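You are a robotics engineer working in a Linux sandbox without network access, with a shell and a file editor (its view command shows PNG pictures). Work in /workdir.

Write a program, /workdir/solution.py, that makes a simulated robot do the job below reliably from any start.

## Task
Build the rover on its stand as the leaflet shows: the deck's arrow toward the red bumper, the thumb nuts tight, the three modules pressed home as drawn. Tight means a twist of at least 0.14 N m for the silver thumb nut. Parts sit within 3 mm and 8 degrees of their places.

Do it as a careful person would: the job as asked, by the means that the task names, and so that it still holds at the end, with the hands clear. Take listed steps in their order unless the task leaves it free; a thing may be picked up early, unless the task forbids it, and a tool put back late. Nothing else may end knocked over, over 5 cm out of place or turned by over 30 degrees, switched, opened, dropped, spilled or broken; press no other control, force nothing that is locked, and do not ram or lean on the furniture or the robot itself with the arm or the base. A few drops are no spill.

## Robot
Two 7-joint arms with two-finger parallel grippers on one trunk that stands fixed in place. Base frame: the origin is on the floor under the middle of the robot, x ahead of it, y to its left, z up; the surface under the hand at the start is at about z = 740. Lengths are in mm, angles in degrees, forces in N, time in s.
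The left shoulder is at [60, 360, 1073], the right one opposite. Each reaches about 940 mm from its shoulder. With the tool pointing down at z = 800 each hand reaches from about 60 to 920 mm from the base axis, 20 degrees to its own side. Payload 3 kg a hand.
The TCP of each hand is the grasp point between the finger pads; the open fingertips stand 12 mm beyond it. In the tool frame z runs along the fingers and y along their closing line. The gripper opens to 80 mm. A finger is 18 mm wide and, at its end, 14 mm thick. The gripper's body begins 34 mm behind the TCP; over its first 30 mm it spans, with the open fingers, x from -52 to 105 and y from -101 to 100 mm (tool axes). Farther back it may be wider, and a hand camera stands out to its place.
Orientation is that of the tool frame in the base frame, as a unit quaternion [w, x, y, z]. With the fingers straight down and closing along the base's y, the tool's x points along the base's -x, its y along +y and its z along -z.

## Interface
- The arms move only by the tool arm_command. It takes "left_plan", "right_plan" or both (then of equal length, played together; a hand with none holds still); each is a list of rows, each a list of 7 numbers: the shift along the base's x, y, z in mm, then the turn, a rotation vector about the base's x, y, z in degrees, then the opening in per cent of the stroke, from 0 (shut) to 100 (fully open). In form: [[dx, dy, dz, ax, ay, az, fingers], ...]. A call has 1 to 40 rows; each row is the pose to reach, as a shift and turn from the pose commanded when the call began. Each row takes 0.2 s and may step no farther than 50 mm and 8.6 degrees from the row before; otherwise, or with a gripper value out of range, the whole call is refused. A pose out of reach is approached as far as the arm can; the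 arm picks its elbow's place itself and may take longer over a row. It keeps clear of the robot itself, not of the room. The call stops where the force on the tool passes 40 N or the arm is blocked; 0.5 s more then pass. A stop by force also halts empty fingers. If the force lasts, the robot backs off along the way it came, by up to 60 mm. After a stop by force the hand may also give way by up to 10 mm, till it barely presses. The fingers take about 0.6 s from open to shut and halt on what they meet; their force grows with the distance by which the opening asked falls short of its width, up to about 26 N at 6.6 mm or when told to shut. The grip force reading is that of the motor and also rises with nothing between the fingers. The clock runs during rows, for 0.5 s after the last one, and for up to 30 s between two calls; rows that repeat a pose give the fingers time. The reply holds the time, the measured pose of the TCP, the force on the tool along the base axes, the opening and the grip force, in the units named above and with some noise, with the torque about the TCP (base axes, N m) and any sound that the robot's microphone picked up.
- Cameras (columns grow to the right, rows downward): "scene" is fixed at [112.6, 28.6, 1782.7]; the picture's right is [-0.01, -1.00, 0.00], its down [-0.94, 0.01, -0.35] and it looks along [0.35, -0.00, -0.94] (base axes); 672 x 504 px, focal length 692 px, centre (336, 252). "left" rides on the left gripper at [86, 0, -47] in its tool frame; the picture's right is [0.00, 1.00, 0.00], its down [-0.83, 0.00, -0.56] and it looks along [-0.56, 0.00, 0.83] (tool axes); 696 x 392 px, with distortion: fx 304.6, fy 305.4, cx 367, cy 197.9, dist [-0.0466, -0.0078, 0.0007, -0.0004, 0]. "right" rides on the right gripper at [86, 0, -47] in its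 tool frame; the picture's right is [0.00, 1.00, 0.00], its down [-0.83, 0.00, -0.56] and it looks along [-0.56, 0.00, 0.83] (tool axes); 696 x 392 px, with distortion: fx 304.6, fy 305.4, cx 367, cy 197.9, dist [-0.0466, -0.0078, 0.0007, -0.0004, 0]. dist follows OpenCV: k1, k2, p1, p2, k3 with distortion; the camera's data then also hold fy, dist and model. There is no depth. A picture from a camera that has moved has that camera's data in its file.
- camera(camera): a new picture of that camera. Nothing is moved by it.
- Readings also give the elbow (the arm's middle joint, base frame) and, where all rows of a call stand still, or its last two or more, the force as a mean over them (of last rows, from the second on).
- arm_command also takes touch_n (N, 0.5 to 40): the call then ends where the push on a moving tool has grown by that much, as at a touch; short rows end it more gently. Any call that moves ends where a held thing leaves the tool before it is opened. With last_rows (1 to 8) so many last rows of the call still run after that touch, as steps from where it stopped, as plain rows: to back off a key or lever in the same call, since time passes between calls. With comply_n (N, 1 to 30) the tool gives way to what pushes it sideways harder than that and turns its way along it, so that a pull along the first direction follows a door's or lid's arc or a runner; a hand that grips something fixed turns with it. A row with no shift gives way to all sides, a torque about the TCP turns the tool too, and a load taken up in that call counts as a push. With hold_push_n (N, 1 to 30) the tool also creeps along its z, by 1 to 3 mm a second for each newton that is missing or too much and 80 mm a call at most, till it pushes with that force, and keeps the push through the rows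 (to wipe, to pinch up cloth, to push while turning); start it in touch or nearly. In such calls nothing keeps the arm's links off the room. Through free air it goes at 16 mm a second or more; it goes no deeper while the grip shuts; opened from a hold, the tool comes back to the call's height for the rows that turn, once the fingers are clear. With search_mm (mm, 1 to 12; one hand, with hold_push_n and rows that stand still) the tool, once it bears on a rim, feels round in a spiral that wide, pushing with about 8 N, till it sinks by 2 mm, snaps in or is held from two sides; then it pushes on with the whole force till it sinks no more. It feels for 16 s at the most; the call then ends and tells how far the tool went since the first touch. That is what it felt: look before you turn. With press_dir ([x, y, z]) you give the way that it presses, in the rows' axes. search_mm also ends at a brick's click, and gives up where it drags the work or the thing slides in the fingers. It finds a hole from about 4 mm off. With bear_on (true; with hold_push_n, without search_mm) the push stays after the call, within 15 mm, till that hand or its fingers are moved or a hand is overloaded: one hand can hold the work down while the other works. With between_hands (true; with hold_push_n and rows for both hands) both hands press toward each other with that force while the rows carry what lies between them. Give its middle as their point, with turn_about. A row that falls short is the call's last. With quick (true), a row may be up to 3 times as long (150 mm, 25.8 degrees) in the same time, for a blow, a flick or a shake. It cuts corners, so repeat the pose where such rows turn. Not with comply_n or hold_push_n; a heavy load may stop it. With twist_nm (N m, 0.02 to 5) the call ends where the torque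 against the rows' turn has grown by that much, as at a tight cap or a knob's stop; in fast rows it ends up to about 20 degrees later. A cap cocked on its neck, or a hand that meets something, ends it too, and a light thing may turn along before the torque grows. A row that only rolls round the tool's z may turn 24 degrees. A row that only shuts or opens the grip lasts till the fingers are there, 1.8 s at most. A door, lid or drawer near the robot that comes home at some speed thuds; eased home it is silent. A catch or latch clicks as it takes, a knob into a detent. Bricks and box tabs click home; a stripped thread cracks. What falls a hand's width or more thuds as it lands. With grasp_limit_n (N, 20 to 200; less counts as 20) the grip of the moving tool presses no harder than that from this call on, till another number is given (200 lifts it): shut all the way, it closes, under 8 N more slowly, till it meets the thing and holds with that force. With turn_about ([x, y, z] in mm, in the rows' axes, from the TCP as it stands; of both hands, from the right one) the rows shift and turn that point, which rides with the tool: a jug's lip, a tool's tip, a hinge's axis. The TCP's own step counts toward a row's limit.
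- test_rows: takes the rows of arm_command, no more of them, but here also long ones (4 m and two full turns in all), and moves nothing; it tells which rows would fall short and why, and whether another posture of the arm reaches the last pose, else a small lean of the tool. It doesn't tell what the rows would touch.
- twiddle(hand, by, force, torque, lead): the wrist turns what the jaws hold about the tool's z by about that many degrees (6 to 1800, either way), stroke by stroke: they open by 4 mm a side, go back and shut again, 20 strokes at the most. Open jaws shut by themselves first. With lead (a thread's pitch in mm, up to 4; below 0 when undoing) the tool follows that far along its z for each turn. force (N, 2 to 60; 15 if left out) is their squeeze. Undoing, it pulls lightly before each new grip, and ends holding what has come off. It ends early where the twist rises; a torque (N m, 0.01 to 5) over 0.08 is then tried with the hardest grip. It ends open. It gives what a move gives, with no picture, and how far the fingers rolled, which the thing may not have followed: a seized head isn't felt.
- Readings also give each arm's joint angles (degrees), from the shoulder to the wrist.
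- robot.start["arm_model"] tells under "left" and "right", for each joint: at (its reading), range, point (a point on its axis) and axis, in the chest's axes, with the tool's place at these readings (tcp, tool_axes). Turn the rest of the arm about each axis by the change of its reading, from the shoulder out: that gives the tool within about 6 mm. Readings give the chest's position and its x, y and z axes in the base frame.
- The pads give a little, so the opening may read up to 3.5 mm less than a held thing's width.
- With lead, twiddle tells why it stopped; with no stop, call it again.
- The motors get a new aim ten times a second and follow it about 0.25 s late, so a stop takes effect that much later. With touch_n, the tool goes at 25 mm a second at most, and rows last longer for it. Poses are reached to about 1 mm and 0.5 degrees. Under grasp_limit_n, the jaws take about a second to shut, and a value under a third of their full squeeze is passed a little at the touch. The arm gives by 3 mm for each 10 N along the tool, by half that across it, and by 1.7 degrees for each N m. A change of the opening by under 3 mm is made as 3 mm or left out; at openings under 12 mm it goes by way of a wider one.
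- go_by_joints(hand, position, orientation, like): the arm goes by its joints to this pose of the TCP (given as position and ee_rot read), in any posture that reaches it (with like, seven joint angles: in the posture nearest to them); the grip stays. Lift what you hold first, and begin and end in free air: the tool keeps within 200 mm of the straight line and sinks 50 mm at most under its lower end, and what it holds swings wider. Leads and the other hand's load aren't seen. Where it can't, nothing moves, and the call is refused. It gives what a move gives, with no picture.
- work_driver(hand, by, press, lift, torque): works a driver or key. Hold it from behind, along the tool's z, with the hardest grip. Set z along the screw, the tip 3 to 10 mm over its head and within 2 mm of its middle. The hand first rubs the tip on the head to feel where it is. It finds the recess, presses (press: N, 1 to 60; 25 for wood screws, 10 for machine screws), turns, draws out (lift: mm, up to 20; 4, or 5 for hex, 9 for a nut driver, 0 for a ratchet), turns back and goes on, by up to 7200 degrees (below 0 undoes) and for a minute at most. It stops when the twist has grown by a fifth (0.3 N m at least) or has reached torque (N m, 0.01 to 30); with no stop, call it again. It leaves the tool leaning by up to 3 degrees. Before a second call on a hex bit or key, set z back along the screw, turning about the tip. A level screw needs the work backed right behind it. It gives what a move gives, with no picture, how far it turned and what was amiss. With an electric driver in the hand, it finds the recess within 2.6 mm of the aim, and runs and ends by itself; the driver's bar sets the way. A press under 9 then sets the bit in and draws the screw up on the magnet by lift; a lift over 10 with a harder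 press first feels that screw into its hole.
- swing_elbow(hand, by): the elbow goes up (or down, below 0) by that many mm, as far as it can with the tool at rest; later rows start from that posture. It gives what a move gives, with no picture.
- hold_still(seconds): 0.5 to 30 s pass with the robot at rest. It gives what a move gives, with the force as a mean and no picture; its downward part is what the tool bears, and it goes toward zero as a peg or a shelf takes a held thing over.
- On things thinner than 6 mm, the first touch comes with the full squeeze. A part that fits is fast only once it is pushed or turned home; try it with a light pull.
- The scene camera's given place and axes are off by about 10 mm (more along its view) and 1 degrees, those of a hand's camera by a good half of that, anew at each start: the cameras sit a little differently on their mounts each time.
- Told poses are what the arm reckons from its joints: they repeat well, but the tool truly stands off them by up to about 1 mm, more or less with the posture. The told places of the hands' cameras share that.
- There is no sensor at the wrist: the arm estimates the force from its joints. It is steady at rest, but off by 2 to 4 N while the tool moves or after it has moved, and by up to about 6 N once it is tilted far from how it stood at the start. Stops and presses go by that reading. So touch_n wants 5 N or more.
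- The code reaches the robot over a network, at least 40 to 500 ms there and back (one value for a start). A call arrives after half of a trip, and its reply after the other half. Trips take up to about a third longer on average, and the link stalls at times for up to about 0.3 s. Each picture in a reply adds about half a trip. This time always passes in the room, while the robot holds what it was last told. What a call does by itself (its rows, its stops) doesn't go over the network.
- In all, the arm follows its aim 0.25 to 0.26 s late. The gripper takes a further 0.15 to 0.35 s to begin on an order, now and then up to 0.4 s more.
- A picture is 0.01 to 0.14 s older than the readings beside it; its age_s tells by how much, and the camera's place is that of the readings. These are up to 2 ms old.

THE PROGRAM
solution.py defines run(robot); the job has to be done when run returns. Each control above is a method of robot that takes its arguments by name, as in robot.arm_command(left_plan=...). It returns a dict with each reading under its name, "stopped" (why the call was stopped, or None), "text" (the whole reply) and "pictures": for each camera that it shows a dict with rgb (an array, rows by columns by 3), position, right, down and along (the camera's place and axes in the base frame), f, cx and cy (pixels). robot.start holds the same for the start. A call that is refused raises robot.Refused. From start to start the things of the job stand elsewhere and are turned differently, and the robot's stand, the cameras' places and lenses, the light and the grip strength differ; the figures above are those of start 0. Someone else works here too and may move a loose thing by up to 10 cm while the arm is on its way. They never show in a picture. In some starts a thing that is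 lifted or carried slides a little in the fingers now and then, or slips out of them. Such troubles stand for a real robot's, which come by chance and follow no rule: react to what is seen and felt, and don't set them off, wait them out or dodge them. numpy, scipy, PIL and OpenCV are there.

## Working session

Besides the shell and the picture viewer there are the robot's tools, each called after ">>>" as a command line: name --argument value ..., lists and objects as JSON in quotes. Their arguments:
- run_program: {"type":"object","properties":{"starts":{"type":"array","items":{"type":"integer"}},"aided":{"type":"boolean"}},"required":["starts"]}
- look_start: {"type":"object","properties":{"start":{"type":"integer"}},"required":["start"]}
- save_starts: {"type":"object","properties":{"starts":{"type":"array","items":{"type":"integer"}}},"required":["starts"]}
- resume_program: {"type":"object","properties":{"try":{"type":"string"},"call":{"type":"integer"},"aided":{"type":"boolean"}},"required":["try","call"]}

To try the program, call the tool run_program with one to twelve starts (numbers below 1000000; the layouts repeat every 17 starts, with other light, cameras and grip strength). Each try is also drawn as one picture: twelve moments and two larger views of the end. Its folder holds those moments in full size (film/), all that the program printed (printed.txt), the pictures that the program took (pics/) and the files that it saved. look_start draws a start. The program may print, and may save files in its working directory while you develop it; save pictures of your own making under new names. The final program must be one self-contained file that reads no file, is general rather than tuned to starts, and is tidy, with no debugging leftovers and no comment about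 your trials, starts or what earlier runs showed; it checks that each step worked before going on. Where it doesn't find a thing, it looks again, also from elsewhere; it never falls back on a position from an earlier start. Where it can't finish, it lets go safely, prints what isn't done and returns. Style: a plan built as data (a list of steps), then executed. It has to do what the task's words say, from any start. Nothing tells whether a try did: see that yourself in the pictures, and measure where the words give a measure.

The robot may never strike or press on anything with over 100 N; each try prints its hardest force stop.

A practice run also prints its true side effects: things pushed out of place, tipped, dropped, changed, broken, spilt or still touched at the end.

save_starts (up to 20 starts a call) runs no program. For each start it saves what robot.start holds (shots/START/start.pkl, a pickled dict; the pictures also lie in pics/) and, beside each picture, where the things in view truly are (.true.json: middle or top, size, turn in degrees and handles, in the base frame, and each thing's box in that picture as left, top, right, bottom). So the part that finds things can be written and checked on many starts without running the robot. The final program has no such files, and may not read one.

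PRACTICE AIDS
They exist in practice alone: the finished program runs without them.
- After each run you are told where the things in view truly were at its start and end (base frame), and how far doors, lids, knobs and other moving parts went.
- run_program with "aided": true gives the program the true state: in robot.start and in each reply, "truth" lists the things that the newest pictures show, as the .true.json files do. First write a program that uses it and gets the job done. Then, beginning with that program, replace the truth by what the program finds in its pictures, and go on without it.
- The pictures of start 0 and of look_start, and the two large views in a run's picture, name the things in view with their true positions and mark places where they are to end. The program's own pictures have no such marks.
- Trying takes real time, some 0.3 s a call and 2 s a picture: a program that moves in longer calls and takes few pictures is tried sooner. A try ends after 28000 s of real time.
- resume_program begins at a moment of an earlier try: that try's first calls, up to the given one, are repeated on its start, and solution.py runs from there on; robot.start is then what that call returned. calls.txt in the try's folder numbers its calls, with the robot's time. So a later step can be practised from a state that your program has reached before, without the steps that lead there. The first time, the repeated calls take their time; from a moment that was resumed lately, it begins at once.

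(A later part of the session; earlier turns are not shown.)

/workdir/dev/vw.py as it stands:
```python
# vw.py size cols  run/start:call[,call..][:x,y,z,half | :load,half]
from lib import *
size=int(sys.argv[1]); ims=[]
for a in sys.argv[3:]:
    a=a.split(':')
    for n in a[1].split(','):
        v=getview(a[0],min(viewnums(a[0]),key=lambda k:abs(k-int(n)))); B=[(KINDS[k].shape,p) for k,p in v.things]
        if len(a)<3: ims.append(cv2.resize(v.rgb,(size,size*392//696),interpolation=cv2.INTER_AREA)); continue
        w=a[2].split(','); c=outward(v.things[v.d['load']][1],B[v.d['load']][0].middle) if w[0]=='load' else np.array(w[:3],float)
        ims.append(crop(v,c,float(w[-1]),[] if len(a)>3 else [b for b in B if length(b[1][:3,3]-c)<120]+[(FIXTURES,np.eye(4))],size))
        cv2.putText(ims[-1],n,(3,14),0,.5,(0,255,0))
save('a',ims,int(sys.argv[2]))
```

```bash
cd /workdir/dev; cat src/b_kit.py | cut -c1-170; ./L 15/2 952 1008 | grep -v "  fit\|  look" | sed -E 's/ q\[.*//'
```

```text
# ---------------------------------------------------------------- the kit
# The kit's frame lies on the table under the middle of the chassis: x toward the bumper, z up.

TABLE_HEIGHT, WALL, LEAFLET_WIDTH = 740, 660, 420
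MAT_TOP, PLATE_TOP, DECK_TOP, STUD_TOP = 8, 42, 69, 81
CORNERS = [(-1, 1), (1, 1), (-1, -1), (1, -1)]
STUDS = [(40 * a, 36 * b) for a, b in CORNERS]
POCKETS = [(84 * a, 26 * b) for a, b in CORNERS]
BLOCKS = [(x, y) for x in (-280, -190) for y in (17.5, -92.5)]
HOLDERS = [(222, -95, 32), (285, -95, 47), (342, -95, 21.6)]
DECK_ON_RAILS = (255, 20, 23)

TABLE, MAT = box(PALE, (1220, 700, 30), (50, 137, -15)), box(PALE, (780, 280, MAT_TOP), (0, -55, MAT_TOP / 2))
BENCH = Shape([TABLE, MAT], step=6)
SHADE = Shape([box(DARK, (256, 128, 1), (0, 0, MAT_TOP))])
LEAFLET = Shape([box(MIXED, (LEAFLET_WIDTH + 10, 330, 6), (0, 0, 0))], step=10)
CHASSIS = Shape(
    [box(PALE, (232, 92, 3), (0, 0, 40.5)), box(RED, (10, 79, 9), (120, 0, PLATE_TOP))]
    + [wall for x, y in POCKETS for wall in walls(DARK, (41.1, 35.1), 2, 6.2, (x, y, PLATE_TOP))]
    + walls(DARK, (37.1, 71.1), 2, 6.2, (0, 0, PLATE_TOP))
    + [rod(METAL, 4.5, 38, (x, y, PLATE_TOP + 19)) for x, y in STUDS], step=3)
BOARD = Shape(
    [box(DARK, (130, 70, 31), (0, 0, 23.5)), box(YELLOW, (85, 14, 0.1), (328, -183, MAT_TOP))]
    + [box(DARK, (35.8, 29.8, 22), (x, y, MAT_TOP + 11)) for x, y in BLOCKS]
    + [rod(DARK, 4.2, 6, (10 + 45 * k, -100, MAT_TOP + 3)) for k in range(4)]
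    + [wall for x, y, long in HOLDERS for wall in walls(DARK, (6.2, long - 6), 3, 10, (x, y, MAT_TOP))], step=3)
FIXTURES = Shape(CHASSIS.solids + BOARD.solids, step=3)
RAILS = Shape([box(DARK, (9.8, 69.7, 12), (x, 20, MAT_TOP + 6)) for x in (195, 315)], step=3)

DRIVE = Shape([box(BLUE, (40, 34, 20), (0, 0, -0.7)), box(MIXED, (30, 16, 0.1), (0, -2, 9.3)),
               rod(DARK, 59.2, 9.6, (0, 28, 0), 1), rod(YELLOW, 49.2, 10, (0, 28, 0), 1)])
BATTERY = Shape([box(GREEN, (36, 70, 19), (0, 0, 0))] + [box(WHITE, (14.1, 60.2, 0.1), (x, 0, 9.5)) for x in (-8, 8)])
SPACER = Shape([rod(WHITE, 12.1, 23.8, (0, 0, 0)), rod(DARK, 5.4, 23.9, (0, 0, 0))], step=1.2)
NUT = Shape([rod(METAL, 21.4, 9, (0, 0, 1.5)), rod(METAL, 12.5, 3, (0, 0, -4.5)), rod(DARK, 5.4, 12.1, (0, 0, 0))],
            step=1.5)
DECK = Shape([box(ORANGE, (199.4, 85.6, 3), (0, 0, -1.5)), box(DARK, (19.5, 21.5, 29.6), (0, 0, 14.8)),
              box(DARK, (9, 18.6, 39), (0, 0, 19.5)), box(DARK, (9, 44, 9), (80, 0, 4.5)),
              box(DARK, (9, 28.8, 9), (-78, 0, 4.5))] + [rod(MIXED, 6, 0.1, (x, y, 0)) for x, y in STUDS], step=3)
DRIVER = Shape([box(RED, (34, 40, 0.1), (0, 0, 0)), box(PALE, (34, 40, 1.5), (0, 0, -0.8)),
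                box(RED, (34, 40, 0.1), (0, 0, -1.6)), box(DARK, (5.5, 25, 8), (0, 0, -5.6)),
                box(DARK, (15.6, 15.6, 9), (0, 3.1, 4.5))] + [rod(METAL, 6, 6.8, (x, -9, 3.4)) for x in (-12.5, 12.5)])
CONTROLLER = Shape([box(DARK, (21, 51, 1.3), (0, 0, -0.65)), box(DARK, (5.5, 40.4, 8), (0, 0, -5.3)),
                    box(METAL, (7.6, 5.6, 2.6), (0, 25.1, 1.3)), box(METAL, (3.8, 3, 0.8), (4, -9.2, 0.4)),
                    box(METAL, (13, 2.2, 0.1), (0, -14.2, 0)), box(METAL, (16, 3, 0.1), (0, 23.8, 0))]
                   + [box(METAL, (3.6, 4.3, 1.2), (x, 13.8, 0.6)) for x in (-4.1, 4.1)]
                   + [box(METAL, (2.4, 50, 0.6), (x, 0, 0.3)) for x in (-9.3, 9.3)], step=1.5)
SONAR = Shape([box(WHITE, (12, 46, 22), (0, 0, 0)), box(DARK, (5.5, 14.6, 8), (0, 0, -15))]
              + [rod(METAL, 16, 6, (9, y, 0), 0) for y in (-13, 13)]
              + [rod(DARK, 13.4, 0.1, (12, y, 0), 0) for y in (-13, 13)])

STROKE, FINGERTIP = 80, 12.5
FINGER = Shape([box(DARK, (wide, thick, front - back), (0, thick / 2, (front + back) / 2)) for wide, thick, back, front
                in ((18, 14, -5.5, FINGERTIP), (20, 18, -12, -5.5), (21, 22, -18, -12), (21, 26, -34, -18))])
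PALM = Shape([box(WHITE, (40, 202, 30), (0, 0, -49)), box(WHITE, (62, 204, 42), (0, 0, -85)),
              box(WHITE, (26, 30, 38), (-40, 0, -63)), box(DARK, (37, 44, 34), (88.5, 0, -66)),
              box(DARK, (56, 30, 30), (54, 0, -83)), rod(WHITE, 120, 130, (0, 0, -171))])


def finger_poses(opening):
    """Where the two fingers are in the tool frame."""
    return [pose(opening / 2 * Y), pose(-opening / 2 * Y, turn(180 * Z))]


# Two opposite faces that the jaws can hold: their middle, the size of the box that they bound, the axis
# across them, and how much less this grip is liked than the best one.
Grip = namedtuple("Grip", "centre size axis cost", defaults=[0])
Grasps = namedtuple("Grasps", "tools widths costs families")


class Kind:
    """A sort of part: how it looks, where jaws hold it, which ways up it can rest, and which turns leave it alike."""

    def __init__(self, name, count, shape, grips, steady_rests, other_rests=(), alike=(0 * Z,)):
        self.name, self.count, self.shape, self.grips = name, count, shape, grips
        self.steady_rests, self.rests = unit(steady_rests), unit([steady_rests[0], *other_rests, *steady_rests[1:]])
        self.alike, self.round = pose(axes=turn(np.array(alike))), len(alike) > 2
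        self.skin = np.concatenate(shape.rims)
        self.corners = self.skin[np.unique(np.argmax(self.skin @ directions(80).T, 0))]

    @cached_property
    def sketches(self):
        """For each direction of sight: edge points, their tangents, face points, their paints, and both weights."""
        shape, rows = self.shape, []
        points, normals, areas, colours = shape.faces(shape.step)
        for sight in SIGHTS:
            eye = shape.middle + 200 * sight
            shown = outline(shape, np.eye(4), eye)[0]
            drawn = length(np.cross(shape.edges[1][shown], sight))
            bare = shape.cast(eye, unit(points - eye))[0] > length(points - eye) - 0.05
            telling = bare * areas * abs(normals @ sight) * np.where(colours > METAL, 1, 0.12)
            e, f = (np.searchsorted(np.cumsum(w), (np.arange(48) + 0.5) / 48 * w.sum()) for w in (drawn, telling))
            rows.append((shape.edges[0][shown[e]].T, shape.edges[1][shown[e]].T, points[f].T, colours[f],
                         drawn.sum(), telling.sum()))
        edges, tangents, faces, colours, drawn, telling = map(np.array, zip(*rows))
        return *map(np.float32, (edges, tangents, faces)), colours, drawn / drawn.mean(), telling / telling.mean()

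    @cached_property
    def grasps(self):
        """Tool poses in the part's frame at which the pads hold it well and nothing else of the hand meets it."""
        found = []
        for grip in self.grips:
            across, half = np.eye(3)[grip.axis], np.array(grip.size) / 2 * (np.arange(3) != grip.axis)
            face = np.array(list(itertools.product(*(h * spaced(h, 1.5) for h in half))))
            width, step = grip.size[grip.axis], np.clip(half.max() / 5, 1.5, 4)
            shifts = np.array([(a * step, 0, b) for a in range(-5, 6) for b in np.arange(-half.max() - 12, 4, 0.7 * step)])
            for degrees in np.arange(0, 360, 7.5):
                along = turn(degrees * across) @ np.roll(across, 1)
                axes = np.c_[np.cross(across, along), across, along]
                pads = face @ axes - shifts[:, None]
                depth = np.minimum(9 - abs(pads[..., 0]), np.minimum(FINGERTIP - 0.5 - pads[..., 2], pads[..., 2] + 7))
                hold = np.minimum(ramp(depth, 0, 2.5).sum(1) / np.sum(length(face) < 7.5), 1)
                kept, hold = shifts[hold > 0.33], hold[hold > 0.33]
                skin = (self.skin[::2] - grip.centre) @ axes - kept[:, None]
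                beside = np.maximum(abs(skin[..., 0]) - 10, skin[..., 2] - FINGERTIP)
                room = np.minimum(np.where(abs(skin[..., 1]) > width / 2 + 0.3, beside, 9), skin[..., 2] + 33).min(1)
                lever = (self.shape.middle - grip.centre) @ axes - kept - 4 * Z
                costs = grip.cost + 3 * (1 - hold) ** 2 + 0.03 * abs(lever[:, 0]) + 0.01 * abs(lever[:, 2]) + ramp(room, 5, 1)
                tools, costs = pose(grip.centre + kept @ axes.T, axes)[room > 2], costs[room > 2]
                for flip in (0,) if self.round else (0, 180):
                    found.append((tools @ pose(axes=turn(flip * Z)), width + 0 * costs, costs, len(found) + 0 * costs))
        return Grasps(*(np.concatenate(column) for column in zip(*found)))


SIGHTS = directions(160)
ROUND = [a * Z for a in range(0, 360, 15)]
KINDS = {kind.name: kind for kind in [
    Kind("deck", 1, DECK, [Grip((0, 0, 18), (19.5, 21.5, 22), 1), Grip((0, 0, 18), (19.5, 21.5, 22), 0, 0.3)], [Z]),
    Kind("wheel drive", 4, DRIVE,
         [Grip((0, 0, -0.7), (40, 34, 20), 0), Grip((0, 0, -0.7), (40, 34, 20), 2, 0.3)]
         + [Grip((x, 28, z), (14, 10, 14), 1, 1.0) for x, _, z in turn(np.outer(range(0, 360, 45), Y)) @ (21 * X)]
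         + [Grip((0, 28, 0), (59.2, 10, 0), 0, 1.5), Grip((0, 28, 0), (0, 10, 59.2), 2, 1.5)],
         [(0, 0.44, 0.9), Y, -Y, (0.97, 0.24, 0), (-0.97, 0.24, 0), (0, 0.42, -0.91)]),
    Kind("battery", 1, BATTERY, [Grip((0, 0, 0), (36, 70, 19), 0), Grip((0, 0, 0), (36, 70, 19), 2, 0.3),
                                 Grip((0, 0, 0), (36, 70, 19), 1, 1)], [Z, X, -X, -Z, Y, -Y], [], [0 * Z, 180 * Z]),
    Kind("motor driver", 1, DRIVER, [Grip((0, 0, -0.8), (34, 40, 0), 0), Grip((0, 0, -0.8), (34, 40, 0), 1, 0.1),
                                     Grip((0, 3.1, 4.5), (15.6, 15.6, 9), 1, 0.6)],
         [Z, (0.5, 0, 0.87), (-0.5, 0, 0.87), -Z]),
    Kind("controller", 1, CONTROLLER, [Grip((0, 0, -0.6), (21, 51, 0), 0), Grip((0, 1.2, 0), (8, 53.4, 0), 1, 1.5)],
         [Z, (1, 0, 1), (-1, 0, 1), -Z]),
    Kind("range sensor", 1, SONAR, [Grip((0, 0, 0), (12, 46, 22), 1), Grip((3, 0, 0), (18, 16, 10), 0, 1),
                                    Grip((0, 0, -4), (5.5, 14.6, 30), 2, 1)], [X, Y, -Y, -X, -Z], [Z]),
    Kind("thumb nut", 4, NUT, [Grip((0, 0, 1.5), (0, 21.4, 9), 1), Grip((0, 0, 0), (9, 9, 12), 2, 0.5)], [Z, X, -Z], [], ROUND),
    Kind("spacer", 4, SPACER, [Grip((0, 0, 0), (0, 12, 24), 1), Grip((0, 0, 0), (8, 8, 24), 2, 0.5)], [Z, X], [],
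         ROUND + [turn(half / 2) @ (180 * X) for half in ROUND]),
]}
#952   . arm r 4 [368.5,-222.3,862.9] F [0.5,0.0,0.2] op 19.7 39.1
#953   . go_ r 0 [463.6,-47.0,862.7] F [0.1,0.0,1.0] op 19.7 38.9
#954   . arm r 3 [463.5,-46.9,848.9] F [0.1,0.0,1.3] op 19.7 38.8
#956  held 2.1 -0.2 -1.5 2.3 0.8 0.3
#956  seat 1.3 0.3 0.0 -0.0 0.0 -0.0
#957   . arm r 3 [462.9,-48.0,838.4] F [3.8,0.0,2.2] op 19.7 39.1
#958   . arm r 1 [462.8,-47.9,838.3] F [5.0,-0.1,3.4] op 19.7 39.3
#959   . arm r 1 [462.7,-48.0,838.3] F [6.3,1.0,4.5] op 19.7 38.8
#960   . arm r 1 [462.6,-47.9,838.2] F [6.0,1.5,3.8] op 19.7 38.8
#961   . arm r 1 [462.7,-48.2,837.8] F [8.5,2.1,4.7] op 19.7 39.1
#961   settle True 5 -0.3 1.0 0.3 -0.0 0.3 0.2
#962   . arm r 1 [462.6,-48.3,836.8] F [8.8,2.4,5.6] op 19.7 38.8
#963   . arm r 1 [462.4,-48.4,836.6] F [9.9,3.6,6.1] op 19.7 38.6
#964   . arm r 1 [462.4,-48.5,836.6] F [9.1,2.8,8.7] op 19.7 38.8
#965   . arm r 1 [462.9,-49.4,835.1] F [8.7,0.6,10.7] op 19.7 39.2
#966   . arm r 1 [462.9,-49.7,834.8] F [9.1,0.6,10.8] op 19.7 39.1
#967   . arm r 1 [463.0,-50.4,833.8] F [9.4,-0.5,12.4] op 19.7 38.6
#968   . arm r 1 [463.5,-51.2,833.0] F [10.1,-2.4,14.4] op 19.7 39.3
#969   . arm r 1 [463.4,-51.8,832.3] F [9.3,-2.3,15.0] op 19.7 39.5
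#970   . arm r 1 [463.4,-52.1,831.9] F [10.4,-3.3,15.7] op 19.7 38.7
#971   . arm r 1 [463.2,-52.9,830.5] F [9.6,-4.7,16.8] op 19.7 38.9
#972   . arm r 1 [463.1,-53.5,830.0] F [9.7,-7.0,19.4] op 19.7 39.2
#972  push 19 snap False above 1.5 F [ 9.7 -7.  19.4]
#973   . arm r 1 [463.2,-54.5,828.6] F [10.0,-7.4,18.4] op 19.7 39.2
#974   . arm r 1 [463.3,-55.0,828.0] F [9.1,-10.1,20.7] op 19.7 38.5
#975   . arm r 1 [463.1,-55.5,826.6] F [9.6,-11.5,21.7] op 19.7 39.0
#976   . arm r 1 [463.2,-55.5,826.5] F [10.5,-12.1,23.7] op 19.7 38.9
#977   . arm r 1 [463.1,-55.5,826.3] F [8.4,-11.1,25.6] op 19.7 38.9
#977  push 31 snap False above -2.2 F [  8.4 -11.1  25.6]
#978   . arm r 6 [464.0,-54.7,827.6] F [1.3,1.5,3.4] op 19.7 38.8
#979   . arm r 2 [463.9,-54.5,827.5] F [2.4,0.8,0.4] op 35.1 1.3
#980   . arm r 6 [470.6,-54.4,875.9] F [0.1,-0.4,1.0] op 34.8 0.0
#982  seat 0.7 -0.1 0.0 -0.0 0.0 -0.0
#982   confirm controller 0.55/0.31 1.2 0.6 0.6 -2.7 0.2 1.2
#982   confirm controller 0.59/0.45 1.0 -0.1 0.8 0.4 1.0 -0.4
#982   confirm controller 0.73/0.64 1.3 -0.3 1.2 -0.6 2.9 0.0
#982 STEP 23 press the controller sim 1710 real 2434 cpu 139
#983   . go_ r 0 [458.1,-47.2,876.5] F [0.0,-1.7,2.3] op 34.8 0.0
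#984   . arm r 2 [458.1,-47.3,876.4] F [0.1,-1.8,2.2] op 0.0 30.3
#985   . arm r 7 [457.9,-47.2,841.9] F [-0.6,-1.7,1.5] op 0.0 29.9
#985   settle True 1 -0.1 -0.1 0.1 0.0 0.0 0.0
#986   . arm r 1 [457.8,-47.2,841.5] F [-0.7,-1.6,3.2] op 0.0 30.4
#987   . arm r 1 [457.7,-46.8,840.8] F [-0.9,0.9,6.2] op 0.0 30.2
#988   . arm r 1 [457.7,-46.7,840.4] F [-1.7,1.0,7.4] op 0.0 29.9
#989   . arm r 1 [457.6,-45.9,839.8] F [-2.2,1.1,8.6] op 0.0 30.4
#990   . arm r 1 [457.6,-45.8,839.6] F [-0.1,1.8,9.2] op 0.0 30.3
#991   . arm r 1 [457.6,-45.9,838.8] F [-0.6,1.5,10.9] op 0.0 30.2
#992   . arm r 1 [457.7,-46.3,837.9] F [-1.0,0.8,12.3] op 0.0 30.4
#993   . arm r 1 [457.6,-47.1,837.0] F [0.0,0.6,13.1] op 0.0 30.3
#994   . arm r 1 [457.8,-47.4,836.3] F [-0.4,-1.5,15.8] op 0.0 30.3
#995   . arm r 1 [457.8,-47.7,835.9] F [-1.1,-2.7,17.9] op 0.0 30.7
#996   . arm r 1 [457.7,-48.6,835.1] F [-1.3,-3.8,20.1] op 0.0 30.4
#997   . arm r 1 [457.5,-49.0,834.7] F [-0.6,-5.6,22.5] op 0.0 30.6
#998   . arm r 1 [457.5,-49.5,834.2] F [-1.0,-6.1,23.2] op 0.0 29.5
#999   . arm r 1 [457.7,-49.9,833.4] F [-1.3,-7.3,25.5] op 0.0 30.1
#1000   . arm r 1 [457.7,-50.1,833.1] F [-1.1,-9.1,28.7] op 0.0 29.9
#1001   . arm r 1 [457.7,-51.0,832.5] F [0.3,-9.6,29.3] op 0.0 30.9
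#1001  push 31 snap False above -0.3 F [ 0.3 -9.6 29.3]
#1002   . arm r 5 [457.6,-49.2,834.1] F [-0.9,2.8,6.6] op 0.0 30.2
#1003   . arm r 6 [457.7,-52.3,882.3] F [-0.5,-2.0,0.6] op 0.0 30.5
#1004   . arm r 2 [457.7,-52.1,882.6] F [-0.6,-1.8,0.8] op 79.9 0.1
#1004  seat 0.0 0.0 0.0 0.0 0.0 0.0
#1004 CRASH Traceback (most recent call last):
```

```bash
cd /workdir/dev; ./L 15/7 1157 1200 | grep -v "  \. \|  look" | head -30; echo; ./L 15/16 998 1022 | grep -v "  \. \|  look" | head; echo; ./L 15/17 1086 1111 | grep -v "  \. \|  look" | head -8; grep -n "PRINT" ../runs/015_start17/log.txt | head; cat src/e_find.py | sed -n 1,140p
```

```text
#1157   fit locate_seat 0.56 -0.1 0.2 0.0 -0.0 0.0 -0.0
#1157   fit locate_seat 0.57 -0.6 0.2 0.0 -0.0 -0.0 -0.1
#1157  seat -0.1 0.2 0.0 -0.0 0.0 -0.0
#1157   confirm range sensor 0.75/0.68 0.1 -0.1 0.3 -0.6 -2.7 0.4
#1157   confirm range sensor 0.98/0.64 -0.3 0.1 -1.0 -0.6 1.5 -0.0
#1157   confirm range sensor 0.51/0.21 -0.3 0.1 -0.6 -0.4 0.6 0.4
#1157 STEP 27 press the range sensor sim 1630 real 2577 cpu 94
#1157 STEP 28 check the rover sim 1630 real 2577 cpu 94
#1171   fit locate_seat 0.60 0.4 0.1 0.0 0.0 -0.0 -0.2
#1171   fit locate_seat 0.68 0.4 -0.2 0.0 0.0 -0.0 -0.5
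#1171  seat 0.6 0.5 -0.0 0.0 -0.0 -0.5
#1171   confirm wheel drive 0.54/0.89 -0.5 0.1 0.2 0.6 0.0 -0.5
#1171   fit locate_seat 0.60 0.4 0.0 0.0 0.0 -0.0 -0.2
#1171   fit locate_seat 0.69 0.4 -0.2 -0.0 -0.0 -0.0 -0.5
#1171  seat 0.7 -1.0 0.0 -0.0 -0.0 -0.5
#1171   confirm wheel drive 0.15/0.28 -0.0 0.1 0.1 -0.4 0.1 0.1
#1180   fit locate_seat 0.52 0.1 -0.3 -0.0 0.0 0.0 -0.1
#1180   fit locate_seat 0.55 0.1 -0.1 -0.0 0.0 0.0 -0.3
#1180  seat 0.1 -0.4 -0.0 0.0 0.0 -0.1
#1180   confirm wheel drive 0.26/0.46 0.3 -0.7 0.0 -0.2 0.6 -0.2
#1180   confirm wheel drive 0.36/0.62 0.2 -1.5 1.0 0.1 3.2 -0.3
#1180   identify [84.  34.3 52.7] None
#1180 PRINT check the rover: the wheel drive isn't where it was
#1196   identify [90.  48.3 13. ] None
#1196   identify [ 90.   28.3 101. ] None
#1196   identify [90.  48.3 13. ] None
#1196   identify [ 90.   28.3 101. ] None
#1196   identify [90.  48.3 13. ] None
#1196   identify [ 90.   28.3 101. ] None

#998 TAKE controller (-0.9,-164.7,17.3 t0) right c0.1 w21 op35/35 0/0 -> (80.0,0.0,80.4 t0)
#1005   confirm controller 0.46/0.67 0.2 -0.4 0.4 0.3 -0.4 -0.1
#1005   identify [   0.3 -164.7   14. ] None
#1005 PRINT place the controller: the controller isn't where it was
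#1022   identify [   2.3 -166.    21. ] controller 1.33/0.76 (-0.8,-165.3,18.0 t1)
#1022 TAKE controller (-0.8,-165.3,18.0 t1) right c0.1 w21 op35/35 1/0 -> (80.0,0.0,80.4 t0)

#1086   fit locate_seat 0.36 0.7 -0.0 0.0 -0.0 -0.0 0.0
#1086   fit locate_seat 0.42 1.2 0.1 0.0 -0.0 -0.0 -0.6
#1086  seat 0.8 -0.3 0.0 -0.0 -0.0 -0.6
#1086   confirm thumb nut 0.57/0.72 -0.2 -0.3 0.6 -0.3 0.5 -0.0
#1086   confirm thumb nut 0.59/0.70 0.1 0.5 -0.8 0.2 0.5 -0.0
#1086   confirm thumb nut 0.57/0.69 0.5 1.4 -1.8 0.6 0.5 0.0
#1086 STEP 22 place the controller sim 1948 real 2735 cpu 113
#1086 TAKE controller (-104.1,-158.1,17.3 t0) right c0.1 w21 op35/35 0/0 -> (80.0,0.0,80.4 t0)
250:#190 PRINT place the front left wheel drive: the wheel drive sits badly in the fingers
709:#514 PRINT check the parts under the deck: the battery doesn't sit in its place
1518:#1094 PRINT place the controller: the controller isn't where it was
1797:#1299 PRINT place the range sensor: the range sensor isn't where it was
1957:#1383 PRINT The rover is built.


# ---------------------------------------------------------------- finding parts

RANDOM = np.random.default_rng(0)
PATCH, MAT_BRIGHTNESS = 96, 115
Patch = namedtuple("Patch", "view camera gains doubled shown")
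Finding = namedtuple("Finding", "score share kind pose")


def aimed_patch(view, spot, radius, others):
    """A small picture aimed at a spot: what speaks for each paint, and for edges, beyond what known bodies explain."""
    far, axes = length(spot - view.eye), view.pose[:3, :3] @ turn_onto(Z, inward(view.pose, spot))
    focal, middle = 22 * far / radius, (PATCH - 1) / 2
    steps = (np.arange(PATCH) - middle) / focal
    rays = unit(np.dstack([*np.meshgrid(steps, steps), np.ones((PATCH, PATCH))])) @ axes.T
    uv = view.project(view.eye + far * rays)
    image = sample(blur(view.balanced, max(0.6, 0.5 * view.focal[0] / focal)), uv)
    depth, behind = (a.reshape(PATCH, PATCH) for a in cast(others, view.eye, rays.reshape(-1, 3)))
    backed, shaded = (np.isfinite(s.cast(view.eye, rays.reshape(-1, 3))[0]).reshape(PATCH, PATCH) for s in (BENCH, SHADE))
    backed &= ~shaded | np.isfinite(depth)
    shown = view.shows(uv) & (depth > far - 0.3 * radius)
    maps = paints(image)
    gains = (maps - np.where(backed, np.take_along_axis(maps, behind[None], 0), 0.8)) * shown
    power, direction = slopes(image)
    known = cv2.morphologyEx(np.uint8(behind + np.isfinite(depth)), cv2.MORPH_GRADIENT, np.ones((3, 3))) > 0
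    doubled = direction / (power + 3 * np.sqrt(power) + 2) * shown * np.where(known, 0.3, 1)
    camera = np.array([[focal, 0, middle], [0, focal, middle], Z]) @ inverse(pose(view.eye, axes))[:3]
    return Patch(view, camera, gains, doubled, shown[PATCH // 2 - 12:PATCH // 2 + 12, PATCH // 2 - 12:PATCH // 2 + 12].mean())


def score_poses(kind, poses, patches, sigma):
    """How well the pictures speak for a part in each of these poses."""
    edges, tangents, faces, colours, drawn, telling = kind.sketches
    total = np.zeros(len(poses))
    for patch in patches:
        sight = np.einsum("nji,nj->ni", poses[:, :3, :3], patch.view.eye - poses[:, :3, 3]) - kind.shape.middle
        k = np.argmax(sight @ SIGHTS.T, 1)
        camera = np.float32(patch.camera @ poses)
        e, f = (camera[..., :3] @ points[k] + camera[..., 3:] for points in (edges, faces))
        t = camera[..., :3] @ tangents[k]
        e, f = e[:, :2] / e[:, 2:], f[:, :2] / f[:, 2:]
        u, v = (t[:, :2] - e * t[:, 2:]).swapaxes(0, 1)
        met = nearest(blur(patch.doubled.real, sigma) + 1j * blur(patch.doubled.imag, sigma), e.swapaxes(1, 2))
        total += drawn[k] * np.mean((met.real * (v * v - u * u) - 2 * met.imag * u * v) / (u * u + v * v + 1e-6), 1)
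        gains = np.array([blur(gain, sigma) for gain in patch.gains])
        total += telling[k] * nearest(gains, f.swapaxes(1, 2), colours[k]).mean(1)
    return total / (sum(patch.shown for patch in patches) + 0.1)


def best_views(views, spot, radius, others, count):
    """Near views of a spot that little hides, from directions as different as may be."""
    worth = []
    for view in views:
        probes = spot + 0.6 * radius * directions(14)
        bare = cast(others, view.eye, unit(probes - view.eye))[0] > length(spot - view.eye) - 0.3 * radius
        worth.append(ramp(np.mean(bare & view.shows(view.project(probes))), 0.3, 1) / length(spot - view.eye) ** 2)
    worth, sights, chosen = np.array(worth), np.array([view.eye - spot for view in views]), []
    while len(chosen) < count and worth.max() > 0:
        chosen.append(worth.argmax())
        worth *= ramp(angle(sights, sights[chosen[-1]]), 1, 45)
    return [brightened(views[k], spot, radius, others) for k in chosen]


def brightened(view, spot, radius, others):
    """The view, made brighter as far as the bench round a spot lies in shade."""
    around = spot + np.concatenate([far * radius * turn(np.array(ROUND)) @ X for far in (1.2, 1.6)])
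    around[:, 2] = BARE_BENCH.at(around)
    uv = view.project(around)
    bare = view.shows(uv) & (around[:, 2] > -1) & np.isinf(cast(others, view.eye, unit(around - view.eye))[0])
    view = copy.copy(view)
    if bare.sum() > 10 and spot[2] < PLATE_TOP:
        level = np.percentile(sample(view.balanced, uv[None, bare]).max(-1), 60)
        view.gain = view.gain * np.float32(np.clip(MAT_BRIGHTNESS / level, 1, 2.5))
    return view


def unlike(kind, a, b):
    """How far poses b are from pose a, in mm and degrees, where the part's symmetry is granted."""
    if not kind.round:
        turned = np.min([apart(a @ alike, b)[1] for alike in kind.alike], 0)
    else:
        turned = np.min([angle(s * a[:3, 2], b[..., :3, 2]) for s in np.unique(np.rint(kind.alike[:, 2, 2]))], 0)
    return length(b[..., :3, 3] - a[:3, 3]), turned


def likest(kind, a, b):
    """Of the poses that look like b, the one that is nearest to a."""
    if kind.round:
        axis = max((s * b[:3, 2] for s in np.rint(kind.alike[:, 2, 2])), key=a[:3, 2].dot)
        return pose(b[:3, 3], turn_onto(a[:3, 2], axis) @ a[:3, :3])
    return min(b @ kind.alike, key=lambda other: apart(a, other)[1])


def shaken(kind, poses, mm, degrees):
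    """Poses shifted, and turned about the part's middle, by chance."""
    six = RANDOM.normal(size=(len(poses), 6)) * np.repeat([mm, degrees], 3) * RANDOM.uniform(0.2, 1.2, (len(poses), 1))
    return poses @ pose(kind.shape.middle) @ pose(six[:, :3], turn(six[:, 3:])) @ pose(-kind.shape.middle)


def resting_poses(kind, spot, spread, relief, count=5000):
    """Poses in which a part may lie near a spot."""
    upright = np.array([turn_onto(rest, Z) for rest in kind.rests])
    tilts = RANDOM.normal(size=(count, 3)) * RANDOM.choice([0, 0, 12, 30], (count, 1))
    chosen = (len(upright) * RANDOM.random(count) ** 1.7).astype(int)
    axes = turn(RANDOM.uniform(0, 360, (count, 1)) * Z) @ turn(tilts) @ upright[chosen]
    poses = pose(spot + RANDOM.normal(size=(count, 3)) * spread - axes @ kind.shape.middle, axes)
    corners = carried(poses, kind.corners)
    ground = np.where(RANDOM.random((count, 1)) < 0.5, relief.at(corners), BARE_BENCH.at(corners))
    return moved(poses, (np.maximum(ground, 0) - corners[..., 2]).max(1)[:, None] * Z)


def search(kind, spot, guesses, views, others):
    """The pose of a part near a spot that the pictures speak most for."""
    radius = kind.shape.radius
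    views = best_views(views, spot, min(radius, 40), others, 4)
    patches = [aimed_patch(view, spot, radius, others) for view in views]

    def leaders(poses, sigma, count):
        scores, kept = score_poses(kind, poses, patches, sigma), []
        poses = poses[np.argsort(-scores)[:20 * count]]
        while len(poses) and len(kept) < count:
            kept.append(poses[0])
            mm, degrees = unlike(kind, poses[0], poses)
            poses = poses[(mm > 0.25 * radius) | (degrees > 25)]
        return np.array(kept)

    def climb(poses, sigma, sizes):
        for size in sizes:
            brood = shaken(kind, np.repeat(poses, 50, 0), size * radius, 90 * size)
            brood[::50] = poses
            scores = score_poses(kind, brood, patches, sigma).reshape(-1, 50)
            poses = brood[50 * np.arange(len(poses)) + scores.argmax(1)]
        return poses

    poses = leaders(climb(leaders(guesses, 1.8, 20), 1.2, (0.12, 0.09, 0.06)), 1, 4)
    if score_poses(kind, poses, patches, 0.6).max() < 0.3:
        return Finding(0, 0, kind, poses[0])
    over = pose(kind.shape.middle) @ pose(axes=turn([180 * X, 180 * Y, 180 * Z, 90 * Z, -90 * Z])) @ pose(-kind.shape.middle)
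    poses = leaders(climb(np.concatenate([poses, poses[0] @ over]), 0.7, (0.08, 0.06, 0.04, 0.03, 0.02)), 0.6, 3)
```

```bash
cd /workdir/dev; sed -n 140,306p src/e_find.py; cat src/d_fit.py
```

```text
    poses = leaders(climb(np.concatenate([poses, poses[0] @ over]), 0.7, (0.08, 0.06, 0.04, 0.03, 0.02)), 0.6, 3)
    fits = [fit(kind.shape, start, views, others, (2, 5), (2.5, 1.5)) for start in poses]
    scores = score_poses(kind, np.array([where for where, _ in fits]), patches, 0.6)
    return max((Finding(score, share, kind, where) for score, (where, share) in zip(scores, fits)),
               key=lambda finding: finding.score + 0.5 * finding.share)


def sunk(kind, where, others):
    """The share of a part that would lie deep within the bench or other bodies."""
    points = outward(where, kind.skin)
    return np.any([shape.distance(inward(at, points)) < -2.5 for shape, at in [(BENCH, np.eye(4)), *others]], 0).mean()


def identify(spot, kinds, views, others, relief):
    """Which of these kinds of part lies at a spot, and how; None if none does."""
    patches = [aimed_patch(view, spot, 14, others) for view in best_views(views, spot, 14, others, 3)]
    if not patches:
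        return None
    present = np.mean([np.maximum(patch.gains, 0).mean((1, 2)) for patch in patches], 0)
    findings = []
    for kind in kinds:
        tints = np.intersect1d(kind.shape.paint, (BLUE, YELLOW, GREEN, RED, ORANGE))
        if len(tints) and present[tints].sum() < 0.02:
            continue
        findings.append(search(kind, spot, resting_poses(kind, spot, 3 + 0.2 * kind.shape.radius, relief), views, others))
        for _ in range(2):
            if findings[-1].score > 0.6 and findings[-1].share < 0.68 and not kind.round:
                middle = outward(findings[-1].pose, kind.shape.middle)
                findings.append(search(kind, middle, resting_poses(kind, middle, 2.5, relief), views, others))
        if findings[-1].score > 1 and findings[-1].share > 0.68 and not kind.round:
            break
    findings = [finding for finding in findings if sunk(finding.kind, finding.pose, others) < 0.15]
    best = max(filter(credible, findings), key=merit, default=None)
    return best if best and max(finding.score for finding in findings) < best.score + 0.4 else None


def confirm(kind, where, views, others, doubt=(3, 6)):
    """The finding that comes of fitting a part where it is thought to be; None where no picture shows the place."""
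    spot, radius = outward(where, kind.shape.middle), kind.shape.radius
    views = best_views(views, spot, min(radius, 30), others, 4)
    if not views:
        return None
    where, share = fit(kind.shape, where, views, others, doubt, (5, 2.5, 1.5))
    patches = [aimed_patch(view, spot, radius, others) for view in views]
    return Finding(score_poses(kind, where[None], patches, 0.6)[0], share, kind, where)


def merit(finding):
    return finding.share + 0.3 * finding.score


def plausible(finding):
    """Whether a finding is good enough where just that part is expected."""
    return finding.score > 0.1 and finding.share > 0.5


def credible(finding):
    """Whether a finding is good enough by itself."""
    pale, plain_to_see = finding.kind.shape.paint[0] <= METAL, finding.score > 0.7 and not finding.kind.round
    least = 0.34 - 0.12 * ramp(finding.share, 0.72, 0.82) if pale else 0.62
    return finding.score > least and finding.share > (0.5 if plain_to_see else 0.62)


class Relief:
    """The workplace in cells of a millimetre, and the tool poses that have come to grief in it.

    Its layers hold the top of each cell, and the floor and the negative ceiling of the space under an overhang.
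    """

    ORIGIN, SIZE = np.array([-600, -250]), (1300, 620)

    def __init__(self, layers=None, shunned=()):
        self.layers = layers or [np.full(self.SIZE[::-1], -200, np.float32)] * 3
        self.shunned = shunned

    def at(self, points, layer=0):
        return nearest(self.layers[layer], points[..., :2] - self.ORIGIN)

    @cached_property
    def wider(self):
        """The relief with everything in it widened, by each of several margins."""
        reliefs, layers, reached = {}, self.layers, 0
        for margin in (1, 2, 4, 6, 10, 15):
            layers, reached = [grow(layer, margin - reached) for layer in layers[:3 if margin < 6 else 1]], margin
            reliefs[margin] = Relief(layers)
        return reliefs

    def plus(self, bodies):
        tops, floors, ceilings = (layer.copy() for layer in self.layers)
        for shape, where in bodies:
            corners = outward(where, list(itertools.product(*zip(shape.low, shape.high))))[:, :2] - self.ORIGIN
            (left, near), (right, far) = np.clip([corners.min(0), corners.max(0) + 2], 0, self.SIZE).astype(int)
            rows, cols = (grid.ravel() for grid in np.mgrid[near:far, left:right])
            for k in range(0, len(rows), 20000):
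                cells, hits = (rows[k:k + 20000], cols[k:k + 20000]), []
                for eye in np.r_[corners.mean(0) + self.ORIGIN, 0] + np.outer((1e6, -1e6), Z):
                    rays = unit(np.c_[np.transpose(cells[::-1]) + self.ORIGIN, 0 * cells[0]] - eye)
                    hits.append(eye[2] + rays[:, 2] * cast([(shape, where)], eye, rays)[0])
                top, bottom = hits
                aloft = bottom > floors[cells] + 12
                tops[cells] = np.maximum(tops[cells], top)
                floors[cells] = np.maximum(floors[cells], np.where(aloft & (top > MAT_TOP + 1), -np.inf, top))
                ceilings[cells] = np.maximum(ceilings[cells], np.where(top > floors[cells] + 1, 3 - bottom, -np.inf))
        return Relief([tops, floors, ceilings], self.shunned)


BARE_BENCH = Relief().plus([(BENCH, np.eye(4))])


def odd_spots(views, bodies, centre, radius):
    """Places, the plainest first, where the pictures agree on something that the known bodies don't explain."""
    low, high = TABLE.centre - TABLE.half + (30, 3, 0), TABLE.centre + TABLE.half - (40, 230, 0)
    low, high = np.maximum(low, centre - radius), np.minimum(high, centre + radius)
    if (high - low)[:2].min() < 10:
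        return []
    grid = np.stack(np.meshgrid(np.arange(low[0], high[0], 4), np.arange(low[1], high[1], 4), (5, 13, 22, 32)), -1)
    ground = BARE_BENCH.plus(bodies).at(grid)
    grid[..., 2] += np.where(ndimage.minimum_filter(ground, (7, 7, 1)) > 20, np.minimum(ground, 80), BARE_BENCH.at(grid))
    votes, weights = 0, 0.3
    for view in views:
        uv = view.project(grid)
        weight = view.shows(uv) * (1 - nearest(view.cover(bodies, 5), uv)) * np.minimum(250 / length(grid - view.eye), 1.1) ** 4
        votes, weights = votes + weight * nearest(view.busy, uv / 2), weights + weight
    odd = ndimage.gaussian_filter(votes / weights, (1.2, 1.2, 0))
    odd += 0.5 * ndimage.gaussian_filter(odd, (3, 3, 0))
    peaks = (odd == ndimage.maximum_filter(odd, (7, 7, 9))) & (odd > 0.4)
    return list(grid[peaks][np.argsort(-odd[peaks])])


def locate_leaflet(views, points):
    """The slanted board behind the mat: its plane from the points that were seen on it, its ends from their brightness."""
    points = points[(points[:, 1] > 130) & (points[:, 2] > 8) & (abs(points[:, 0]) < 450)]
    most, board = 12, None
    for yaw, slope in itertools.product(range(-20, 21), range(35, 76, 5)):
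        axes = turn(yaw * Z) @ turn(slope * X)
        local = points @ axes
        level = np.median(local[:, 2]) if len(points) else 0
        flat = local[abs(local[:, 2] - level) < 2.5]
        if len(flat) > most:
            middle = np.percentile(flat[:, 0], (2, 98)).mean(), 160 - level / np.tan(np.radians(slope)), level
            most, board = len(flat), pose(axes @ middle, axes)
    if board is None:
        return []
    strip = outward(board, np.dstack(np.meshgrid(np.arange(-300, 300), np.arange(-150, -70, 2), 0)))
    total, count = 0, 1e-3
    for view in views:
        uv = view.project(strip)
        total, count = total + view.shows(uv) * sample(view.balanced, uv).mean(2), count + view.shows(uv)
    rise = np.gradient(ndimage.gaussian_filter1d((total / count).mean(0), 1.5))
    return [(LEAFLET, board @ pose((np.argmax(rise[:-LEAFLET_WIDTH] - rise[LEAFLET_WIDTH:]) + LEAFLET_WIDTH / 2 - 300) * X))]


def locate_clutter(views):
    """Large coloured things that lie on the table beside the mat."""
    cell = 10
    low, high = TABLE.centre - TABLE.half, TABLE.centre + TABLE.half
    grid = np.dstack(np.meshgrid(np.arange(low[0], high[0], cell), np.arange(low[1], 400, cell), 15.0))
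    votes, count = 0, 0.1
    for view in views:
        uv = view.project(grid)
        colours = sample(view.balanced, uv)
        votes, count = votes + view.shows(uv) * (colours.min(2) < 0.55 * colours.max(2)), count + view.shows(uv)
    labels, _ = ndimage.label((votes / count > 0.6) & (BARE_BENCH.at(grid) < 1))
    large = (labels > 0) & (np.bincount(labels.ravel())[labels] > 120)
    strips = [grid[run][:, 0] for run in ndimage.find_objects(ndimage.label(large, [(0, 1, 0)] * 3)[0])]
    solids = [box(MIXED, (2 * cell, cell * (len(strip) + 1), 50), strip.mean(0)) for strip in strips]
    return [(Shape(solids, step=20), np.eye(4))] if solids else []


# ---------------------------------------------------------------- fitting shapes to pictures

Match = namedtuple("Match", "view points pixels normals weights")


def match_edges(shape, where, view, others, reach):
    """Pairs a shape's edges with the picture's, up to reach pixels to either side."""
    shown = view.shows(view.project(outward(where, shape.edges[0])))
    index, across, sides = outline(shape, where, view.eye, others, shown)
    if len(index) < 6:
        return None
    points = outward(where, shape.edges[0][index])
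    uv = view.project(points)
    along = unit(view.project(points + 0.1 * np.cross(unit(points - view.eye), across)) - uv)
    normals = along[:, ::-1] * (-1, 1)
    normals *= np.sign(np.sum(normals * (view.project(points + 0.1 * across) - uv), 1))[:, None]
    offsets, image = np.arange(-reach - 1.5, reach + 1.6, 0.5), view.balanced
    profile = sum(sample(image, (uv + shift * along)[:, None] + offsets[:, None] * normals[:, None], cv2.INTER_CUBIC)
                  for shift in (-1, 0, 1)) / 3
    rise = (profile[:, 3:] + profile[:, 2:-1] - profile[:, 1:-2] - profile[:, :-3]) / 2
    offsets = (offsets[3:] + offsets[:-3]) / 2
    expected = unit(COLOURS[sides[:, 1]] - COLOURS[sides[:, 0]])
    rise = np.where(sides.max(1, keepdims=True) > METAL, np.einsum("ndc,nc->nd", rise, expected), length(rise))
    inner = rise[:, 1:-1]
    peaks = inner * (inner >= rise[:, 2:]) * (inner > rise[:, :-2]) * np.exp(-0.85 * (offsets[1:-1] / reach) ** 2)
    rows, best = np.arange(len(uv)), peaks.argmax(1) + 1
    before, top, after = (rise[rows, best + k] for k in (-1, 0, 1))
    shifts = offsets[best] + np.clip(0.25 * (before - after) / np.minimum(before - 2 * top + after, -1e-6), -0.5, 0.5)
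    return Match(view, shape.edges[0][index], uv + shifts[:, None] * normals, normals, ramp(top, 4, 24) * (peaks.max(1) > 0))


def edge_misses(matches, where):
    return np.concatenate([np.sum((m.view.project(outward(where, m.points)) - m.pixels) * m.normals, 1) for m in matches])


def fit(shape, start, views, others=(), doubt=(20, 30), reaches=(4, 2.5, 1.5)):
    """Moves a shape till its edges lie on the pictures', trusting start within doubt (mm, degrees).

    Gives the pose and the share of the edges that were found.
    """
    six, share = np.zeros(6), 0.0
    trust = np.diag(2 / np.repeat(doubt, 6 // len(doubt)) ** 2)
    for reach in reaches:
        matches = [m for view in views if (m := match_edges(shape, stepped(start, six), view, others, reach))]
        if not matches:
            return start, 0.0
        strengths = np.concatenate([m.weights for m in matches])
        misses = edge_misses(matches, stepped(start, six))
        rates = np.array([edge_misses(matches, stepped(start, six + 0.01 * e)) - misses for e in np.eye(6)]) / 0.01
        for scale in np.array([1, 0.6, 0.4, 0.3, 0.3]) * reach:
            weighted = rates * strengths / (1 + (misses / scale) ** 2) ** 2
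            change = -np.linalg.solve(weighted @ rates.T + trust, weighted @ misses + trust @ six)
            six, misses = six + change, misses + change @ rates
        share = np.mean(np.sqrt(strengths) * (abs(misses) < 1))
    return stepped(start, six), share
```

```bash
cd /workdir/dev; ls ../runs/015_start7/views | sort -n | awk -F. '$1>=1157 && $1<=1182' | tr '\n' ' '; python vw.py 420 3 15/2:956,982,1004:80,0,72,45 15/16:1005:0,-165,14,45 15/7:1171,1180:84,34,52,60; ./L 15/17 172 191 | grep -v "  look" | sed -E 's/ q\[.*//' | tail -32; ./L 15/17 500 514 | grep -v "  \. \|  look\|  fit" | tail -12
```

```text
1157.pkl 1162.pkl 1165.pkl 1168.pkl 1171.pkl 1174.pkl 1177.pkl 1180.pkl #176   . arm l 5 [558.7,302.3,889.2] F [1.3,-0.5,-2.0] op 39.5 25.6
#177   . go_ l 0 [576.9,-151.0,889.4] F [1.8,1.6,-0.2] op 39.5 25.9
#178   . arm l 6 [579.6,-151.5,825.2] F [5.1,1.3,6.9] op 39.5 26.1
#180   fit study_load 0.57 -0.1 0.1 -1.0 -0.0 -0.3 0.0
#180   fit study_load 0.39 0.4 -0.5 -0.7 1.7 -4.8 -0.5
#180  held -0.1 0.1 -1.0 -0.0 -0.3 0.0
#180   fit locate_seat 0.26 0.1 0.8 -0.0 -0.0 -0.0 -0.0
#180   fit locate_seat 0.26 0.2 0.9 -0.0 -0.0 -0.0 -0.0
#180  seat 0.1 0.8 -0.0 -0.0 -0.0 -0.0
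#181   . arm l 2 [580.1,-152.1,822.8] F [4.5,2.6,5.3] op 39.5 26.7
#183   fit study_load 0.55 0.0 0.0 -0.0 0.0 -0.2 -0.0
#183   fit study_load 0.63 -0.5 -0.1 1.5 0.0 -5.8 -0.1
#183  held 0.0 0.0 -0.0 0.0 -0.2 -0.0
#183   fit locate_seat 0.14 -0.0 0.1 -0.0 -0.0 -0.0 0.0
#183   fit locate_seat 0.23 -0.7 3.4 -0.0 -0.0 0.0 -0.1
#183  seat 0.0 0.0 0.0 0.0 0.0 0.0
#184   . arm l 2 [579.1,-151.7,822.9] F [4.0,1.3,4.1] op 39.5 26.5
#186   fit study_load 0.56 0.0 -0.0 0.0 0.0 -0.2 -0.0
#186   fit study_load 0.57 -0.6 -0.1 1.7 0.1 -4.9 -0.1
#186  held 0.0 -0.0 0.0 0.0 -0.2 -0.0
#186   fit locate_seat 0.17 -0.3 0.1 -0.0 -0.0 -0.0 0.0
#186   fit locate_seat 0.21 -1.8 3.2 -0.0 -0.0 -0.0 -0.1
#186  seat 0.0 0.0 0.0 0.0 0.0 0.0
#187   . arm l 2 [579.0,-151.4,822.8] F [4.5,1.7,4.2] op 39.5 26.3
#189   fit study_load 0.58 -0.1 0.0 0.2 -0.0 -0.4 0.0
#189   fit study_load 0.63 -0.5 -0.1 1.4 0.1 -5.4 -0.1
#189  held -0.1 0.0 0.2 -0.0 -0.4 0.0
#189   fit locate_seat 0.15 -0.2 -0.0 0.0 0.0 -0.0 0.0
#189   fit locate_seat 0.24 -1.4 3.1 -0.0 -0.0 0.0 -0.1
#189  seat 0.0 0.0 0.0 0.0 0.0 0.0
#190   . arm l 2 [578.3,-151.8,822.7] F [4.2,2.7,4.2] op 39.5 26.4
#190 PRINT place the front left wheel drive: the wheel drive sits badly in the fingers
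#505   confirm wheel drive 0.95/0.68 0.2 -0.7 0.8 0.6 1.0 0.4
#505  seat 0.7 0.5 0.0 -0.0 -0.0 -0.1
#505   confirm wheel drive 0.89/0.77 0.7 -0.1 0.9 -0.3 -0.8 0.3
#505  seat 0.7 0.2 0.0 -0.0 0.0 -0.1
#505   confirm wheel drive 0.91/0.81 -0.1 -0.1 0.8 -0.2 0.7 -0.1
#505  seat 0.8 0.3 0.0 -0.0 0.0 -0.1
#505   confirm battery 0.95/0.89 0.6 0.2 2.1 0.2 0.5 -0.1
#514  seat 1.6 0.2 0.0 0.0 -0.0 -0.0
#514   confirm battery 1.01/0.65 -0.1 0.4 2.6 0.0 -0.1 -0.0
#514   confirm battery 1.03/0.65 1.0 0.9 2.6 0.1 -0.1 -0.2
#514  refind 1.0 0.9 2.6 0.1 -0.1 -0.2
#514 PRINT check the parts under the deck: the battery doesn't sit in its place
```

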